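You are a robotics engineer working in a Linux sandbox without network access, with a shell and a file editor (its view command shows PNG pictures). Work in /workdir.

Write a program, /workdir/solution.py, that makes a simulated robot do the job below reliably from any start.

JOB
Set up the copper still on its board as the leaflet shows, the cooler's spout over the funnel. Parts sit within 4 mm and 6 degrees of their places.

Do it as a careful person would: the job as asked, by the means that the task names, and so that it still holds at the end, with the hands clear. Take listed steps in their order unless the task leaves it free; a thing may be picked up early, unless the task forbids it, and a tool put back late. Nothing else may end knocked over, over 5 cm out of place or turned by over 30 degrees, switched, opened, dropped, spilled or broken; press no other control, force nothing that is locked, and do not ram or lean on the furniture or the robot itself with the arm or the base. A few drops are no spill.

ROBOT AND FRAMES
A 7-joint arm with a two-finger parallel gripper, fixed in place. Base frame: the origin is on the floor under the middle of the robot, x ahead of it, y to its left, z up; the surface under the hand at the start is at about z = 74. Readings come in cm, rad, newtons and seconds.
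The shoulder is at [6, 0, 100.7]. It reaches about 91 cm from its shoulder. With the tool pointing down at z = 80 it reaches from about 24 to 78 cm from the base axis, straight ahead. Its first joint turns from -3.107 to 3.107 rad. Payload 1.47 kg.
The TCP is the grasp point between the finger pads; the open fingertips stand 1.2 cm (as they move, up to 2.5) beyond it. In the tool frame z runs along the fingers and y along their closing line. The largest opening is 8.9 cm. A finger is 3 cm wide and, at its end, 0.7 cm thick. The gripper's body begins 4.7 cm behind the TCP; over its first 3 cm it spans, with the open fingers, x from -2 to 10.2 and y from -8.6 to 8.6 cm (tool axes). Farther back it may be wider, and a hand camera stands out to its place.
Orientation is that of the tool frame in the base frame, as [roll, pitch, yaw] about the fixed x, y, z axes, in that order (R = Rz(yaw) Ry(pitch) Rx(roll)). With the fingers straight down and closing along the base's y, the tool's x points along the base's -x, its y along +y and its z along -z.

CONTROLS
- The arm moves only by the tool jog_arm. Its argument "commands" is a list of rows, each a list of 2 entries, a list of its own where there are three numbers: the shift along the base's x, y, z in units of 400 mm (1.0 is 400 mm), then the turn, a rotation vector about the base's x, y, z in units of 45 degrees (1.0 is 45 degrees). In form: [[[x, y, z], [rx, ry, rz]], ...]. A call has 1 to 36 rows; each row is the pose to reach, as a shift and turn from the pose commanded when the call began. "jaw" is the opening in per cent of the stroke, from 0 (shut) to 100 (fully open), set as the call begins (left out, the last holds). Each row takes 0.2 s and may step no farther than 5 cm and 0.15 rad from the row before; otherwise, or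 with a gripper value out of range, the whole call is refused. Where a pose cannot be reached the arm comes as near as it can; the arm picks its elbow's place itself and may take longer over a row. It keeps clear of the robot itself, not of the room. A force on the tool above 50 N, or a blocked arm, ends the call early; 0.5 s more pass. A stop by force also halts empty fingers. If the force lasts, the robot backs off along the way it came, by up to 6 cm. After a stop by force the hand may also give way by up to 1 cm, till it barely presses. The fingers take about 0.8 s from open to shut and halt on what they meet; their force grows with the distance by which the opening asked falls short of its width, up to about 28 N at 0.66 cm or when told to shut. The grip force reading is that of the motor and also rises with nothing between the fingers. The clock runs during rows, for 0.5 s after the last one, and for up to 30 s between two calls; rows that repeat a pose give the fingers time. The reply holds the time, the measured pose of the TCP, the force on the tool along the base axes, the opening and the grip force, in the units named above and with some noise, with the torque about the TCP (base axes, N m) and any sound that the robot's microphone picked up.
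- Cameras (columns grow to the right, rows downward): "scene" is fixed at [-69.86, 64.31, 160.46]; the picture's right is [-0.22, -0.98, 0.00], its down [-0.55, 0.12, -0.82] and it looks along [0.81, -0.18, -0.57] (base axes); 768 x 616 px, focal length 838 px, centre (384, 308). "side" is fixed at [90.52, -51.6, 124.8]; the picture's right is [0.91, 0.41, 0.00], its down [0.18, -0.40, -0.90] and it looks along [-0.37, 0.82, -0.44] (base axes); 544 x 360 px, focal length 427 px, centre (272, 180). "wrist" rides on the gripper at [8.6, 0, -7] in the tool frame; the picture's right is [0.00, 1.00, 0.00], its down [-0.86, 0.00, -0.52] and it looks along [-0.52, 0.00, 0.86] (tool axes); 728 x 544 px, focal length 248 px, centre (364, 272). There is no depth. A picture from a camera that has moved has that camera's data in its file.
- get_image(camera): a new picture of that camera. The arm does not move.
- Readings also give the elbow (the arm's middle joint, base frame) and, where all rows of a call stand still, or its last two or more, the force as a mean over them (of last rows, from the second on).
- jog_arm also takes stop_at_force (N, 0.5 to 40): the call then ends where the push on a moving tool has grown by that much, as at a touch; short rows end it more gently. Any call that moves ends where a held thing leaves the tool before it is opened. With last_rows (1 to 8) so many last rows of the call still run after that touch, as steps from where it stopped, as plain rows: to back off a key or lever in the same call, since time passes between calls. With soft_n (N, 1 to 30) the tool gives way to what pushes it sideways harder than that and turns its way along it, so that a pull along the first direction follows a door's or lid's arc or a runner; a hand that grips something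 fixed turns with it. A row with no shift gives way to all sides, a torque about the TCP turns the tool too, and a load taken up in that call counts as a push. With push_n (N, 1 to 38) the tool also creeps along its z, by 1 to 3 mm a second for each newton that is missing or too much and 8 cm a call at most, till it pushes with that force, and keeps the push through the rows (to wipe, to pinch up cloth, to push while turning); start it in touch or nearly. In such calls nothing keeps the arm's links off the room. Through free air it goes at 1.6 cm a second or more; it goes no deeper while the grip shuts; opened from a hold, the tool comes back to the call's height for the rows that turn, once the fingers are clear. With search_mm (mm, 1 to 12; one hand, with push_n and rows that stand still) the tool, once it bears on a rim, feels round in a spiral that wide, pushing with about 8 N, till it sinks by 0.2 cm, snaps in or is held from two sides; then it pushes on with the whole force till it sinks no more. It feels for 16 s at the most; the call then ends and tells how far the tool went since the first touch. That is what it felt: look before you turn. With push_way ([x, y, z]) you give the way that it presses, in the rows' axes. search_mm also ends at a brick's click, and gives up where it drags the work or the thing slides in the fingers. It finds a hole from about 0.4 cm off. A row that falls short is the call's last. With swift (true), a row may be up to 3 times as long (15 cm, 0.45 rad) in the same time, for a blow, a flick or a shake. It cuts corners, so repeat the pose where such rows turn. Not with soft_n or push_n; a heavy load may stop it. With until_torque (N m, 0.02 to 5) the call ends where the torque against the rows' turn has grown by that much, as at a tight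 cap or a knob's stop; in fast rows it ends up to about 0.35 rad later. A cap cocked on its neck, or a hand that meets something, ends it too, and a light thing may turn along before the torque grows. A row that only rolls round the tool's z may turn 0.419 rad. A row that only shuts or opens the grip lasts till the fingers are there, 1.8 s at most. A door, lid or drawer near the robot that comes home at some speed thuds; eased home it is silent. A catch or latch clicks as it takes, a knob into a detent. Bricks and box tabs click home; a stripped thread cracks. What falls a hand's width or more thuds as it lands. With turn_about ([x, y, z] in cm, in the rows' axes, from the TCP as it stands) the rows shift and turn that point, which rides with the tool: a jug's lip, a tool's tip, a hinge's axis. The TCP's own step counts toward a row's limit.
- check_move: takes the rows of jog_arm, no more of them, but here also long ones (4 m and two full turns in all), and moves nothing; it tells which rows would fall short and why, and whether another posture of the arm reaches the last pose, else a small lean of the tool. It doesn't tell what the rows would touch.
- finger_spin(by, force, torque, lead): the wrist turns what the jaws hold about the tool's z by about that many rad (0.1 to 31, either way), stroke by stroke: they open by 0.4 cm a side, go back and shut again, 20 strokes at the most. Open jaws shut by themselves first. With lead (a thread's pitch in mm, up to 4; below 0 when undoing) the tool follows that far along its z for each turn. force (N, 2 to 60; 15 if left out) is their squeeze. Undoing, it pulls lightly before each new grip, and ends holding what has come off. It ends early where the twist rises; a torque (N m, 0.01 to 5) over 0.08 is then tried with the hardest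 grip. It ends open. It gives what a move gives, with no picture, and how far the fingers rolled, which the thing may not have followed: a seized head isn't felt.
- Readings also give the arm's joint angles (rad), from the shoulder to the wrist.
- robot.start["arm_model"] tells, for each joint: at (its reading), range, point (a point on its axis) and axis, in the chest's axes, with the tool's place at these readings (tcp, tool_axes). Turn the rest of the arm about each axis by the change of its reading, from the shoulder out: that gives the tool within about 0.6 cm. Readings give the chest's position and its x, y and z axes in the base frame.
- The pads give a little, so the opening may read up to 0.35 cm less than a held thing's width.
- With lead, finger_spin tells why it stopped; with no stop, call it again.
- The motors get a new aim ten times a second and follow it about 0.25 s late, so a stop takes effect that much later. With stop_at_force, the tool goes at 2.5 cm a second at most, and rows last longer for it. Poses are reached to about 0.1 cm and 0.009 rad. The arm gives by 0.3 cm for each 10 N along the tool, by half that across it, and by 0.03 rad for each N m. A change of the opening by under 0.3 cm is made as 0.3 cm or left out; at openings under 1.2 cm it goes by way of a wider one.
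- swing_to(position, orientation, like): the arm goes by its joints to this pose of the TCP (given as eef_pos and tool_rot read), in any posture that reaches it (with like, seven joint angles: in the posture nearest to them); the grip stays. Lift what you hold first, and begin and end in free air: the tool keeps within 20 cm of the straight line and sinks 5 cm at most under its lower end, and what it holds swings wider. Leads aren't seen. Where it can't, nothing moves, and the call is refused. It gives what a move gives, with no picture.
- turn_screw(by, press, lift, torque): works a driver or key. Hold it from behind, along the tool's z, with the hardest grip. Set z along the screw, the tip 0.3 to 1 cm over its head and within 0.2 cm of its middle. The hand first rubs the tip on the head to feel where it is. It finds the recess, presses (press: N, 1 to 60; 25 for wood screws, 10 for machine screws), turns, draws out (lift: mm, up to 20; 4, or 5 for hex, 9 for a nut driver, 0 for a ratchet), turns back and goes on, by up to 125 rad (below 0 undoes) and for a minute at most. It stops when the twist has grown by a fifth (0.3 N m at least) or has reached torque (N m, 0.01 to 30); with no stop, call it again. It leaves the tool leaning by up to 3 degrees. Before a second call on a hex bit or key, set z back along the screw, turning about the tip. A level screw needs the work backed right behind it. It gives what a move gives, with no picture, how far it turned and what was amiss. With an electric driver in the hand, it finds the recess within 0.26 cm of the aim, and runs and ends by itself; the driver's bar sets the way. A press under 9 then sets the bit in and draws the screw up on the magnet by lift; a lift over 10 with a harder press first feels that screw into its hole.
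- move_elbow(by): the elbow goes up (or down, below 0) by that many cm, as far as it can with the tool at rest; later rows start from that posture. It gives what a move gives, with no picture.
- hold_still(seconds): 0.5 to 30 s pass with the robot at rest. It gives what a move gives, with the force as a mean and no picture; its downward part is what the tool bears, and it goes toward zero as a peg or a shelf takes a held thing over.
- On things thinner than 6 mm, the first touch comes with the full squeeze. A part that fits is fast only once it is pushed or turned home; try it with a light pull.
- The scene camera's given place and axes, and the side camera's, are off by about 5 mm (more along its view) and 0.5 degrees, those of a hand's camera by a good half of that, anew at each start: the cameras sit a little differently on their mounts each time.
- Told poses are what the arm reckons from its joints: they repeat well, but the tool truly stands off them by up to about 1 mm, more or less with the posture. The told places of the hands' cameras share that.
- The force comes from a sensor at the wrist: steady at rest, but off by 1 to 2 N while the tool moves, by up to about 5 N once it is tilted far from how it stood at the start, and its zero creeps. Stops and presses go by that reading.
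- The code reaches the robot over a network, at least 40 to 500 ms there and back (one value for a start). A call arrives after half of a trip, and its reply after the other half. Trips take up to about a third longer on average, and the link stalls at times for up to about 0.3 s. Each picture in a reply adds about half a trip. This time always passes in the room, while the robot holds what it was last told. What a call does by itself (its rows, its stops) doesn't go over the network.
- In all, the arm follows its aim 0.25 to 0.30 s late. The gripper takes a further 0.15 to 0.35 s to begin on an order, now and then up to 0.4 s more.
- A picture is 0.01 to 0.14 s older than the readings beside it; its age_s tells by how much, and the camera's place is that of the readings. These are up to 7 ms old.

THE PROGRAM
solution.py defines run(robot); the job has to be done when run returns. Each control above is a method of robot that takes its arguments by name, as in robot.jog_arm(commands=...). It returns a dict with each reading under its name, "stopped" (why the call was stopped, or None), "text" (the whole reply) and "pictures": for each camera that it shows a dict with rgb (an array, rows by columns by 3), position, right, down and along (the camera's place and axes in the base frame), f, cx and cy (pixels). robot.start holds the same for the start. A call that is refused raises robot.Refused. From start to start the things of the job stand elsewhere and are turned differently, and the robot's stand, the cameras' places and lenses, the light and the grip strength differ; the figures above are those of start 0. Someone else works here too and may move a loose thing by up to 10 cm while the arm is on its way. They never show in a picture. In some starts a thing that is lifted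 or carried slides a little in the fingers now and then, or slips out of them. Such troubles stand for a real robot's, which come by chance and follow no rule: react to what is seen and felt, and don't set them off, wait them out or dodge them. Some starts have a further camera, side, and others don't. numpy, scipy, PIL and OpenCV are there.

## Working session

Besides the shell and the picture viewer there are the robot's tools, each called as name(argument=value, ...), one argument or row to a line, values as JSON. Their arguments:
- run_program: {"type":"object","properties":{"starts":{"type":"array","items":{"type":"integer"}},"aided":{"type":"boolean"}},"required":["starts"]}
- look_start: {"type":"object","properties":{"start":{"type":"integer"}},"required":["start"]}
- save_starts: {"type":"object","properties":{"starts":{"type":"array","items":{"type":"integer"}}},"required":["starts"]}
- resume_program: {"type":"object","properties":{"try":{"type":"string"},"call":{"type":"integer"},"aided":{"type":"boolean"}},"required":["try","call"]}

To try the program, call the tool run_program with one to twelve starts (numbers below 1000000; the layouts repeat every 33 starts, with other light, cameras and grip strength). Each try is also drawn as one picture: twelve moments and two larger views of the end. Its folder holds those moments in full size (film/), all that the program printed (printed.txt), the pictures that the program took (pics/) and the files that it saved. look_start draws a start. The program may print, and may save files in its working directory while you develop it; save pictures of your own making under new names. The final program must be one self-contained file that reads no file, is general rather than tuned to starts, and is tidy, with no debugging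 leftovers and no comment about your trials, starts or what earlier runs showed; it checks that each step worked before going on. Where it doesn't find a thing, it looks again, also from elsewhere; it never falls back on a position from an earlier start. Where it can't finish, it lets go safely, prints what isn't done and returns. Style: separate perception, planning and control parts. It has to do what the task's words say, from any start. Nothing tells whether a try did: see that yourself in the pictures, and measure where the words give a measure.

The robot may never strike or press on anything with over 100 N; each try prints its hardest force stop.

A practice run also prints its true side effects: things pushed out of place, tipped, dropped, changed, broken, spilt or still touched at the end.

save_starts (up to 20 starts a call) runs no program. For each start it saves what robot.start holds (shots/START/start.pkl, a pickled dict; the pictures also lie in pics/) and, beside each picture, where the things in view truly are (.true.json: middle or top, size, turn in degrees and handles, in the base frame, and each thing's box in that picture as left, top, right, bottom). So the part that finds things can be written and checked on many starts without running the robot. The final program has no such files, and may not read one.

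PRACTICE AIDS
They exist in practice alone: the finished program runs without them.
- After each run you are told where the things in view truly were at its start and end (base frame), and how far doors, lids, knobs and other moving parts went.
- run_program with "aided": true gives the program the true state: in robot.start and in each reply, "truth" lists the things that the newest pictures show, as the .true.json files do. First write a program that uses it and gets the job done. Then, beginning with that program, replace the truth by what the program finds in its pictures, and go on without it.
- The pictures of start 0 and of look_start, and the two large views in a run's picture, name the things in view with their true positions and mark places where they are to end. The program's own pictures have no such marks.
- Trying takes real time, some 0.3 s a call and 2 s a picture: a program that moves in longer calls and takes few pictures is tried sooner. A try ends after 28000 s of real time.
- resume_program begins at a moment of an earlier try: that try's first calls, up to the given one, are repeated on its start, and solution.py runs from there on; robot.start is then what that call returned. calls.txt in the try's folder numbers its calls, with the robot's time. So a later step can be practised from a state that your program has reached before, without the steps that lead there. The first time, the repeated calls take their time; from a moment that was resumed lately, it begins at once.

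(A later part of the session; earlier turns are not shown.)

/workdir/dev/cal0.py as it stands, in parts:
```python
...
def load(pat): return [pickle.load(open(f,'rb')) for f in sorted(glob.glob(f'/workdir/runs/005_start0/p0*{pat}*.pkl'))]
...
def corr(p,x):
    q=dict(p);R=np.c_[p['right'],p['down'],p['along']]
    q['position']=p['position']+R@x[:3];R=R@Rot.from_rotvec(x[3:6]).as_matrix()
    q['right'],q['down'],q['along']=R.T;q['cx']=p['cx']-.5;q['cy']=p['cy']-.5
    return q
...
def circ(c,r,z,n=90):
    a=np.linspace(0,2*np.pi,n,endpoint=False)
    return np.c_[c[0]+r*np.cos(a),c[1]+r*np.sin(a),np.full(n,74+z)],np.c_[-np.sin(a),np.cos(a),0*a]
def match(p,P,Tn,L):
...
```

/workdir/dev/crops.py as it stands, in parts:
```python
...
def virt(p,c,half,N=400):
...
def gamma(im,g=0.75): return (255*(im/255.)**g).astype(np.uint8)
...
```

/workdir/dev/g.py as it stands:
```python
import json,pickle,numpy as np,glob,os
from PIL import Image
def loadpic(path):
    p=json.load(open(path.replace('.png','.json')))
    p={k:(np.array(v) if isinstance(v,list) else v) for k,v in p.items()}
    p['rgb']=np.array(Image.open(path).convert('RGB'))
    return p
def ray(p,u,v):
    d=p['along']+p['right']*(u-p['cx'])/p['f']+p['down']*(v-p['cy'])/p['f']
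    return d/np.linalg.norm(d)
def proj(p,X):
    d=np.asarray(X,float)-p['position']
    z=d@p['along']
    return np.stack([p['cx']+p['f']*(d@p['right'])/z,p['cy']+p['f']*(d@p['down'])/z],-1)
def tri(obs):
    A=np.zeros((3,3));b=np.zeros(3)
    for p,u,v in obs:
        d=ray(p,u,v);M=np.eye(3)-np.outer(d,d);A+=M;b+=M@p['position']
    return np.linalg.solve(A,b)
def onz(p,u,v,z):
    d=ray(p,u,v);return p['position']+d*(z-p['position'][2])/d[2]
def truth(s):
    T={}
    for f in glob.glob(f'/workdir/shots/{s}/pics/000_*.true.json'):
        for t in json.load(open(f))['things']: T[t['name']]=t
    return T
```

```bash
mkdir -p /workdir/src; cd /workdir/src; cat > a_head.py <<'E'
"""Sets up the copper still on its board, in the order of the leaflet.

Lengths are in cm and angles in rad. A pose is a 4 x 4 matrix; a part's own frame has its
origin in the middle of its foot and z along its axis. The file has five sections: geometry,
the parts, perception, planning and control.
"""
from dataclasses import dataclass, field

import cv2
import numpy as np
from scipy.ndimage import maximum_filter
from scipy.spatial.transform import Rotation

# ======================================================================================
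# Geometry
# ======================================================================================

UP = np.array([0.0, 0.0, 1.0])
BENCH = 74.0


def rot_x(a):
    c, s = np.cos(a), np.sin(a)
    return np.array([[1, 0, 0], [0, c, -s], [0, s, c]])


def rot_y(a):
    c, s = np.cos(a), np.sin(a)
    return np.array([[c, 0, s], [0, 1, 0], [-s, 0, c]])


def rot_z(a):
    c, s = np.cos(a), np.sin(a)
    return np.array([[c, -s, 0], [s, c, 0], [0, 0, 1]])


def rot_of(vector):
    return cv2.Rodrigues(np.asarray(vector, float))[0]


def vector_of(rotation):
    return Rotation.from_matrix(rotation).as_rotvec()


def pose(place=(0, 0, 0), rotation=None):
    result = np.eye(4)
    result[:3, 3] = place
    if rotation is not None:
        result[:3, :3] = rotation
    return result


def inverse(frame):
    back = frame[:3, :3].T
    return pose(-back @ frame[:3, 3], back)


def apply(frame, points):
    return np.asarray(points, float) @ frame[:3, :3].T + frame[:3, 3]


def shifted(frame, by):
    return pose(frame[:3, 3] + by, frame[:3, :3])


def turned(frame, rotation, pivot):
    """The frame after a turn about a point, both given in the outer frame."""
    return pose(pivot + rotation @ (frame[:3, 3] - pivot), rotation @ frame[:3, :3])


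def unit(vectors):
    return vectors / np.maximum(np.linalg.norm(vectors, axis=-1, keepdims=True), 1e-9)


def wrap(angle, period=2 * np.pi):
    return (angle + period / 2) % period - period / 2


def heading(vector):
    return float(np.arctan2(vector[1], vector[0]))


def yaw_of(frame):
    return heading(frame[:3, 0])


def lean_of(frame):
    return float(np.arccos(np.clip(frame[2, 2], -1, 1)))


def rotation_between(a, b):
    axis = np.cross(a, b)
    return rot_of(unit(axis) * np.arctan2(np.linalg.norm(axis), a @ b))


def spread(count):
    """Evenly spaced fractions strictly between 0 and 1."""
    count = max(1, int(round(count)))
    return (np.arange(count) + 0.5) / count


def circle(radius, height, count):
    a = 2 * np.pi * spread(count)
    return np.c_[radius * np.cos(a), radius * np.sin(a), np.full(len(a), height)]


class Lathe:
    """A turned solid. Its profile runs up the outside and back down the inside.

    A profile point is (radius, height, colour of the face that follows[, 'edge']).
    """

    CELL = 0.02

    def __init__(self, profile, at=(0, 0, 0), outlined=True, opaque=True):
        self.rz = np.array([p[:2] for p in profile], float)
        self.colours = [p[2] for p in profile]
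        self.creases = [p[:2] for p in profile if len(p) > 3]
        self.at = np.array(at, float)
        self.outlined, self.opaque = outlined, opaque
        self.steps = np.roll(self.rz, -1, 0) - self.rz
        self.normals = unit(self.steps[:, ::-1] * [1, -1])
        raster = np.zeros((self.rz.max(0)[::-1] / self.CELL).astype(int) + 4, np.uint8)
        cv2.fillPoly(raster, [np.round((self.rz / self.CELL + [0, 1]) * 16).astype(np.int32)], 1, shift=4)
        self.raster = cv2.erode(raster, np.ones((3, 3), np.uint8)) > 0

    def contains(self, points):
        p = points - self.at
        col = (np.hypot(p[..., 0], p[..., 1]) / self.CELL + 0.5).astype(int)
        row = (p[..., 2] / self.CELL + 1.5).astype(int)
        rows, cols = self.raster.shape
        return self.raster[np.clip(row, 0, rows - 1), np.minimum(col, cols - 1)]

    def edges(self, eye, spacing):
        points, tangents = [np.zeros((0, 3))], [np.zeros((0, 3))]
        for radius, height in self.creases:
            ring = circle(radius, height, max(8, 2 * np.pi * radius / spacing))
            points.append(ring)
            tangents.append(np.c_[-ring[:, 1], ring[:, 0], 0 * ring[:, 0]] / radius)
        if self.outlined:
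            p, t = self._contour(eye - self.at, spacing)
            points.append(p)
            tangents.append(t)
        return np.vstack(points) + self.at, np.vstack(tangents)

    def _contour(self, eye, spacing):
        """Where the line of sight grazes the rounded outside."""
        top = int(np.argmax(self.rz[:, 1]))
        faces = [i for i in range(top) if self.steps[i, 1] > 0.05]
        normals = self.normals[faces]
        ends = []
        for k, i in enumerate(faces):
            pair = []
            for j in (k - 1, k + 1):
                smooth = 0 <= j < len(faces) and abs(faces[j] - i) == 1 and normals[j] @ normals[k] > 0.85
                pair.append(unit(normals[j] + normals[k]) if smooth else normals[k])
            ends.append(pair)
        share = np.linspace(0, 1, 25)[None, :, None]
        ends = np.array(ends)
        normal = ends[:, :1] * (1 - share) + ends[:, 1:] * share
        r, z = np.moveaxis(self.rz[faces][:, None] + self.steps[faces][:, None] * share, -1, 0)
        cosine = (normal[..., 0] * r - normal[..., 1] * (eye[2] - z)) / (
            normal[..., 0] * max(np.hypot(eye[0], eye[1]), 1e-3))
        grazed = np.abs(cosine) < 1
        points, tangents = [], []
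        for side in (-1, 1):
            a = heading(eye) + side * np.arccos(np.clip(cosine, -1, 1))
            curve = np.stack([r * np.cos(a), r * np.sin(a), z], -1)
            length = np.linalg.norm(np.diff(curve, axis=1), axis=-1) * (grazed[:, 1:] & grazed[:, :-1])
            count = np.floor(np.cumsum(length) / spacing + 0.5)
            chosen = (np.diff(count, prepend=0) > 0).reshape(length.shape)
            outward = np.stack([normal[..., 0] * np.cos(a), normal[..., 0] * np.sin(a), normal[..., 1]], -1)
            points.append(curve[:, 1:][chosen])
            tangents.append(unit(np.cross(outward[:, 1:][chosen], points[-1] - eye)))
        return np.vstack(points), np.vstack(tangents)

    def skin(self, spacing):
        for start, step, normal, colour in zip(self.rz, self.steps, self.normals, self.colours):
            if colour:
                for share in spread(np.linalg.norm(step) / spacing):
                    radius, height = start + share * step
                    ring = circle(radius, height, max(3, 2 * np.pi * radius / spacing))
                    yield ring + self.at, ring * [1, 1, 0] / radius * normal[0] + UP * normal[1], colour


class Tube:
    """A round tube along a line of points."""

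    opaque = False

    def __init__(self, line, radius, colour):
        self.line, self.radius, self.colour = np.array(line, float), radius, colour

    def _axis(self, spacing):
        steps = np.diff(self.line, axis=0)
        run = np.r_[0, np.cumsum(np.linalg.norm(steps, axis=1))]
        at = spread(run[-1] / spacing) * run[-1]
        index = np.searchsorted(run, at) - 1
        along = unit(steps)[index]
        return self.line[index] + along * (at - run[index])[:, None], along

    def edges(self, eye, spacing):
        axis, along = self._axis(spacing)
        side = self.radius * unit(np.cross(along, axis - eye))
        return np.vstack([axis + side, axis - side]), np.vstack([along, along])

    def skin(self, spacing):
        axis, along = self._axis(spacing)
        first = unit(np.cross(along, [0.01, 1, 0.01]))
        for normal in (first, -first, np.cross(along, first), -np.cross(along, first)):
            yield axis + self.radius * normal, normal, self.colour


class Block:
    """A box, given by two opposite corners."""

    opaque = True

    def __init__(self, low, high, colour, top_edges_only=False):
        self.low, self.high, self.colour = np.array(low, float), np.array(high, float), colour
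        self.top_edges_only = top_edges_only

    def contains(self, points):
        return ((points > self.low + 0.02) & (points < self.high - 0.02)).all(-1)

    def edges(self, eye, spacing):
        points, tangents = [], []
        size = self.high - self.low
        for axis in range(3):
            for corner in ((0, 0), (0, 1), (1, 0), (1, 1)):
                if self.top_edges_only and (axis == 2 or corner[1] == 0):
                    continue
                share = spread(size[axis] / spacing)
                points.append(self.low + size * np.insert(np.tile(np.array(corner, float), (len(share), 1)), axis, share, 1))
                tangents.append(np.tile(np.eye(3)[axis], (len(share), 1)))
        return np.vstack(points), np.vstack(tangents)

    def skin(self, spacing):
        size = self.high - self.low
        for axis in range(3):
            grid = np.meshgrid(*[spread(size[k] / spacing) for k in range(3) if k != axis])
            flat = np.stack(grid, -1).reshape(-1, 2)
            for side in (0, 1):
                points = self.low + size * np.insert(flat, axis, side, 1)
                yield points, np.tile(np.eye(3)[axis] * (2 * side - 1), (len(points), 1)), self.colour


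class Shape:
    """The solids of one thing, and what an eye sees of them."""

    def __init__(self, *solids):
        self.solids = solids
        self._skins = {}
        points = self.skin(0.5)[0]
        self.middle = (points.min(0) + points.max(0)) / 2
        self.size = float(np.linalg.norm(points - self.middle, axis=1).max()) + 0.2

    def skin(self, spacing):
        """Points spread over the surface, with their normals and colour names."""
        if spacing not in self._skins:
            patches = [patch for solid in self.solids for patch in solid.skin(spacing)]
            self._skins[spacing] = (np.vstack([p[0] for p in patches]), np.vstack([p[1] for p in patches]),
                                    np.concatenate([[p[2]] * len(p[0]) for p in patches]))
        return self._skins[spacing]

    def hides(self, points, eye, step=0.12):
        """For each point, whether the shape lies between it and the eye."""
        sight = unit(eye - points)
        closest = ((self.middle - points) * sight).sum(1)
        miss = np.linalg.norm(points + closest[:, None] * sight - self.middle, axis=1)
        near = np.flatnonzero((miss < self.size) & (closest > -self.size))
        hidden = np.zeros(len(points), bool)
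        if len(near):
            first = np.maximum(closest[near] - self.size, 0.1)
            run = first[:, None] + np.arange(0, 2 * self.size, max(step, self.size / 60))
            probes = points[near, None] + run[..., None] * sight[near, None]
            for solid in self.solids:
                if solid.opaque:
                    hidden[near] |= solid.contains(probes).any(1)
        return hidden

    def outline(self, eye, spacing):
        """The visible edge points and their tangents."""
        found = [solid.edges(eye, spacing) for solid in self.solids]
        points, tangents = np.vstack([f[0] for f in found]), np.vstack([f[1] for f in found])
        seen = ~self.hides(points, eye)
        return points[seen], tangents[seen]

    def faces(self, eye, spacing):
        """The visible skin points and their colour names."""
        points, normals, colours = self.skin(spacing)
        facing = (normals * unit(eye - points)).sum(1)
        chosen = np.flatnonzero(facing > 0.1 + 0.9 * (np.arange(len(points)) * 0.618 % 1) ** 2)
        chosen = chosen[~self.hides(points[chosen], eye, 0.2)]
        return points[chosen], colours[chosen]
E
cat > b_shapes.py <<'E'


# ======================================================================================
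# The parts
# ======================================================================================

E = 'edge'


def board_ring(along, inner, outer):
    return Lathe([(inner - 0.15, 1.6, None), (outer, 1.6, None), (outer, 2.2, 'brass', E), (inner, 2.2, None, E)],
                 at=(along, 0, 0), outlined=False)


SHAPES = {
    'board': Shape(Block((-20, -7.5, 0), (20, 7.5, 1.55), 'wood', top_edges_only=True),
                   board_ring(-12.5, 5.85, 6.2), board_ring(-12.5, 2.75, 3.1),
                   board_ring(7.0, 4.2, 4.58), board_ring(15.6, 2.75, 3.1)),
    'burner': Shape(Lathe([
        (0, 0, 'brass'), (2.5, 0, 'brass', E), (2.5, 2.5, 'brass'), (2.45, 2.75, 'brass'), (2.25, 3.05, 'brass'),
        (1.7, 3.45, 'brass'), (1.2, 3.65, 'brass'), (1.2, 4.2, 'brass', E), (0.9, 4.2, None, E), (0.7, 3.8, None),
        (0.7, 2.5, None), (0, 2.5, None)])),
    'wick': Shape(Lathe([
        (0, 0, 'brass'), (0.6, 0, 'brass', E), (0.6, 1.4, 'brass'), (1.1, 1.4, 'brass', E), (1.1, 2.4, 'brass', E),
        (0.42, 2.6, 'white', E), (0.45, 3.3, 'white', E), (0.32, 3.5, 'white', E), (0, 3.5, None)])),
    'stand': Shape(
        Lathe([(4.85, 0, None), (5.6, 0, 'iron', E), (5.6, 0.6, 'iron', E), (4.85, 0.6, 'iron', E)], outlined=False),
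        Lathe([(4.1, 7.0, None), (5.6, 7.0, 'iron', E), (5.6, 7.8, 'iron', E), (4.1, 7.8, 'iron', E)], outlined=False)),
    'dish': Shape(Lathe([
        (0, 0, 'clay'), (3.9, 0, 'clay'), (3.9, 0.6, 'clay'), (5.8, 0.6, 'clay', E), (5.8, 2.0, 'clay', E),
        (5.37, 2.0, 'clay', E), (4.7, 1.0, 'clay', E), (0, 1.0, None)])),
    'pot': Shape(Lathe([
        (0, 0, 'copper'), (4.2, 0, 'copper', E), (5.2, 1.3, 'copper'), (5.8, 3.25, 'copper'), (5.6, 4.4, 'copper'),
        (4.6, 6.0, 'copper'), (2.9, 7.1, 'copper', E), (2.9, 8.4, 'copper', E), (2.65, 8.4, 'lining', E),
        (2.55, 6.9, 'lining'), (0, 6.9, None)])),
    'column': Shape(Lathe([
        (1.97, 0, 'copper'), (2.3, 0, 'copper', E), (2.5, 0.3, 'copper'), (2.5, 1.0, 'copper'), (2.9, 1.0, 'copper', E),
        (2.9, 5.8, 'copper', E), (2.65, 5.8, 'lining', E), (2.55, 1.65, 'lining'), (1.97, 1.65, 'lining')])),
    'basket': Shape(Lathe([
        (0, 0, 'steel'), (2.45, 0, 'steel', E), (2.45, 2.65, 'lavender', E), (0.3, 2.65, 'steel'), (0.3, 4.55, 'steel'),
        (0.7, 4.6, 'steel', E), (0.7, 5.8, 'steel', E), (0.5, 6.0, 'steel', E), (0, 6.0, None)])),
    'helmet': Shape(Lathe([
        (0, 0, 'copper'), (2.3, 0, 'copper', E), (2.5, 0.3, 'copper'), (2.5, 1.0, 'copper'), (2.9, 1.0, 'copper', E),
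        (2.9, 1.6, 'copper'), (3.45, 2.5, 'copper'), (3.6, 3.25, 'copper'), (3.37, 4.1, 'copper'), (2.5, 5.0, 'copper'),
        (1.15, 5.9, 'copper', E), (1.15, 7.4, 'copper', E), (0.9, 7.4, 'lining', E), (0.72, 7.0, 'lining'),
        (0.72, 5.45, 'lining'), (0, 5.45, None)])),
    'flask': Shape(Lathe([
        (0, 0, 'glass'), (2.3, 0, 'glass'), (2.5, 0.3, 'glass'), (2.52, 0.8, 'lavender', E), (2.52, 2.2, 'glass', E),
        (2.4, 2.9, 'glass'), (1.2, 4.3, 'glass'), (1.2, 5.6, 'glass', E), (0.9, 5.6, 'glass', E), (0.9, 4.3, 'glass'),
        (0, 4.3, None)])),
    'funnel': Shape(Lathe([
        (0.4, 0, 'white'), (0.75, 0, 'white', E), (0.75, 1.4, 'white'), (2.2, 3.0, 'white', E), (2.2, 3.8, 'white', E),
        (1.88, 3.8, 'white', E), (1.88, 3.2, 'white'), (0.45, 1.55, None)])),
    'pedestal': Shape(Lathe([
        (0, 0, 'beech'), (4.0, 0, 'beech', E), (4.0, 1.0, 'beech', E), (2.4, 1.8, 'beech'), (2.1, 2.2, 'beech'),
        (2.1, 7.0, 'beech'), (4.0, 8.0, 'beech', E), (4.0, 9.2, 'beech', E), (3.22, 9.2, 'beech', E),
        (2.92, 8.5, 'beech'), (0, 8.5, None)])),
    'bucket': Shape(
        Lathe([(0, 0, 'copper'), (2.8, 0, 'copper'), (2.8, 0.6, 'copper'), (3.9, 0.65, 'copper', E),
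               (4.6, 8.6, 'copper', E), (4.33, 8.6, 'lining', E), (3.65, 1.0, 'lining'), (0, 1.0, None)]),
        Tube([(4.0, 0, 2.2), (8.0, 0, 2.0), (8.6, 0, 1.5), (8.6, 0, 0.5)], 0.35, 'brass')),
    'coil': Shape(
        Lathe([(0, 0, 'copper'), (3.55, 0, 'copper', E), (3.55, 0.3, 'copper', E), (0, 0.3, None)], outlined=False),
        Lathe([(2.25, 0.5, None), (3.0, 0.5, 'copper'), (3.0, 6.3, 'copper'), (2.25, 6.3, 'copper')], outlined=False),
        Lathe([(0, 0.3, None), (0.45, 0.3, 'copper'), (0.45, 9.4, None), (1.15, 9.4, 'brass', E), (1.15, 11.6, 'brass', E),
               (0.9, 11.6, 'brass', E), (0.72, 11.2, None), (0.72, 9.8, None), (0, 9.8, None)])),
    'thermometer': Shape(Lathe([
        (0, 0, 'steel'), (0.4, 0, 'steel', E), (0.4, 1.6, 'steel'), (0.9, 1.6, 'steel', E), (0.9, 2.3, 'steel'),
        (1.6, 2.3, 'steel', E), (1.6, 3.5, 'steel', E), (1.42, 3.53, 'white', E), (0, 3.53, None)])),
}
E
cat > ../dev/ov.py <<'E'
import sys;sys.path.insert(0,'/workdir/dev')
from g import *
from crops import virt,gamma
import cv2
def loadsrc(*names):
    ns={'__name__':'main'}
    import types
    m=types.ModuleType('main');sys.modules['main']=m
    for n in names: exec(compile(open(f'/workdir/src/{n}.py').read(),n,'exec'),m.__dict__)
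    return m
def overlay(m,p,shape,frame,half=None,N=480,c=None):
    c=m.apply(frame,shape.middle) if c is None else c
    q=virt(p,c,half or shape.size*1.05,N);im=gamma(q['rgb'],0.7).copy()
    P,_=shape.outline(m.apply(m.inverse(frame),p['position']),shape.size/22)
    for u,v in proj(q,m.apply(frame,P)): cv2.circle(im,(int(u*16),int(v*16)),14,(0,255,0),-1,cv2.LINE_AA,4)
    return im
def sheet(ims,cols,path='/tmp/a.png'):
    ims=list(ims)
    while len(ims)%cols: ims.append(ims[0]*0)
    Image.fromarray(np.vstack([np.hstack(ims[i:i+cols]) for i in range(0,len(ims),cols)])).save(path)
E
cd ../dev; cat > cal8.py <<'E'
from cal0 import *
from ov import *
m=loadsrc('a_head','b_shapes')
def load8(pat=''): return [pickle.load(open(f,'rb')) for f in sorted(glob.glob(f'/workdir/runs/006_start8/p0*{pat}*.pkl'))]
T8=truth(8)
def c8(n):
    t=[t for k,t in T8.items() if k.endswith(n)][0];c=np.array(t['centre'],float);c[2]=t['foot_top_z'][0];y=np.radians(t['yaw'])
    if n=='bucket': c[:2]-=2.3*np.array([np.cos(y),np.sin(y)])
    return m.pose(c,m.rot_z(y))
C={'column':[(2.9,5.8)],'funnel':[(2.2,4.2)],'dish':[(5.8,2.0)],'pedestal':[(4,9.2)],'bucket':[(4.6,8.6)],'stand':[(5.6,7.8)],'pot':[(2.9,8.4)],'basket':[(2.45,2.65)],'thermometer':[(1.42,3.93)]}
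if __name__=='__main__':
    ALL=load8()
    for p in ALL: p['im']=cv2.GaussianBlur(p['rgb'].astype(np.float32),(0,0),0.7)
    cen=np.array([c8(n)[:2,3] for n in C])
    x=np.r_[np.zeros(6),cen.ravel()]
    for L in (5,5,4,4,3,3,3,2,2,1.5,1.5):
        obs=[]
        for i,n in enumerate(C):
            for p in ALL:
                q=corr(p,x);P,Tn=circ(x[6+2*i:8+2*i],*C[n][0])
                d=P.mean(0)-q['position']
                if np.linalg.norm(d)>40 or d@q['along']<5 : continue
                ok,X,nn=match(q,P,Tn,L)
                if ok.sum()>40: obs.append((i,n,p,ok,X,nn))
        def res(x): return np.concatenate([((proj(corr(p,x),circ(x[6+2*i:8+2*i],*C[n][0])[0])-X)*nn).sum(1)[ok] for i,n,p,ok,X,nn in obs])
        r=least_squares(res,x,loss='cauchy',f_scale=L/3,x_scale='jac');x=r.x
    print(len(obs),np.round(x[:6],4),np.median(abs(r.fun)))
    print(np.round(x[6:].reshape(-1,2)-cen,2).tolist())
    np.save('/workdir/dev/cal8.npy',x[:6])
E
python3 cal8.py; ls ../runs/006_start8/*.pkl | xargs -n1 basename | tr '\n' ' '
```

```text
25 [-0.2953  0.2707  0.2687  0.0019 -0.0012  0.0006] 0.305104973415477
[[-0.11, 0.05], [0.26, -0.32], [-0.15, 0.03], [-0.09, 0.07], [-0.5, 0.01], [-0.12, 0.11], [-0.73, -0.33], [-0.13, 0.13], [-0.03, -0.02]]
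p000_stand75.pkl p001_stand45.pkl p002_stand25.pkl p003_dish15.pkl p004_pot15.pkl p005_thermometer18.pkl p006_funnel18.pkl p007_column15.pkl p008_helmet15.pkl p009_flask18.pkl p010_coil70.pkl p011_coil20.pkl p012_bucket15.pkl p013_pedestal15.pkl p014_pipe75.pkl p015_pipe45.pkl p016_pipe25.pkl 
```

```bash
cd /workdir/dev; cat > /tmp/o.py <<'E'
import sys;sys.path.insert(0,'/workdir/dev')
from cal8 import *
x=np.load('/workdir/dev/cal8.npy')
ims=[]
for pat in sys.argv[1:]:
    n=pat.rstrip('0123456789')
    p=corr(load8(pat)[0],x);F=m.shifted(c8(n),[-0.12,0.07,0])
    ims.append(overlay(m,p,m.SHAPES[n],F,N=420))
sheet(ims,4)
E
python3 /tmp/o.py stand45 stand25 dish15 pot15 thermometer18 funnel18 column15 helmet15 flask18 coil20 bucket15 pedestal15
```

```text
(no output)
```

View /tmp/a.png

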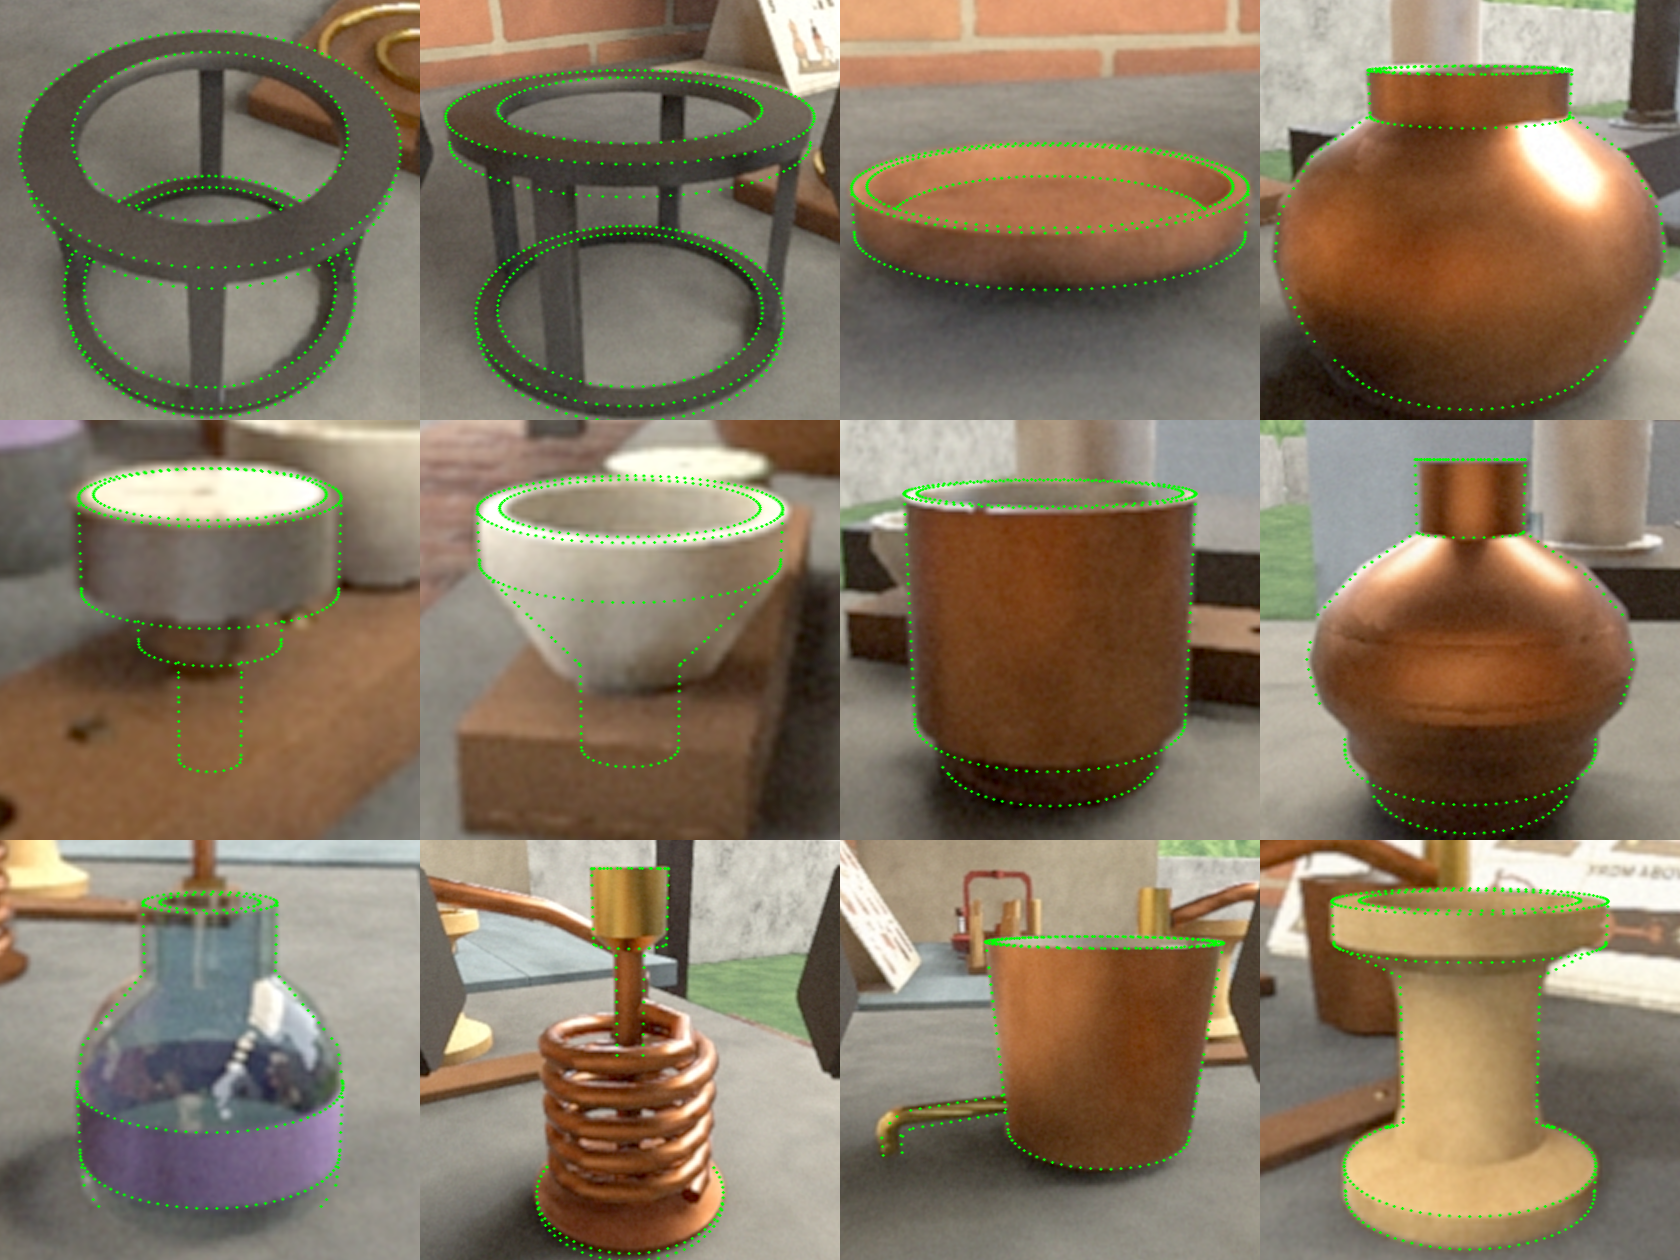

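```bash
cd /workdir/dev; cat > /tmp/o2.py <<'E'
import sys;sys.path.insert(0,'/workdir/dev')
from cal8 import *
x=np.load('/workdir/dev/cal8.npy')
F=m.shifted(c8('pipe'),[-0.1,0.07,0]);print(F)
ims=[]
S=40
for pat in ('pipe25','pipe45'):
    p=corr(load8(pat)[0],x)
    u,v=np.meshgrid(np.arange(-13*S,13*S)/S,12-np.arange(0,13*S)/S)
    uv=proj(p,m.apply(F,np.stack([u,0*u,v],-1))).astype(np.float32)
    im=gamma(cv2.remap(p['rgb'],uv[...,0],uv[...,1],cv2.INTER_CUBIC)).copy()
    for a in range(-12,13,2):
        cv2.putText(im,str(a),((a+13)*S,12),0,0.4,(0,255,0))
        for b in range(0,13,2): cv2.circle(im,((a+13)*S,(12-b)*S),1,(0,255,0),-1);cv2.putText(im,str(b),(0,(12-b)*S),0,0.4,(0,255,0))
    ims.append(im)
A=np.vstack(ims)
p=corr(load8('pipe75')[0],x)
B=np.vstack([gamma(virt(p,m.apply(F,[-9.75,0,9]),3,347)['rgb']),gamma(virt(p,m.apply(F,[9.75,0,2]),3,347)['rgb']),gamma(virt(p,m.apply(F,[0,0,4]),14,347)['rgb'])])[:1040]
Image.fromarray(np.hstack([A,B])).save('/tmp/a.png')
E
python3 /tmp/o2.py
```

```text
[[-1.0000000e+00 -1.2246468e-16  0.0000000e+00  5.2100000e+01]
 [ 1.2246468e-16 -1.0000000e+00  0.0000000e+00 -3.5930000e+01]
 [ 0.0000000e+00  0.0000000e+00  1.0000000e+00  7.4400000e+01]
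 [ 0.0000000e+00  0.0000000e+00  0.0000000e+00  1.0000000e+00]]
```

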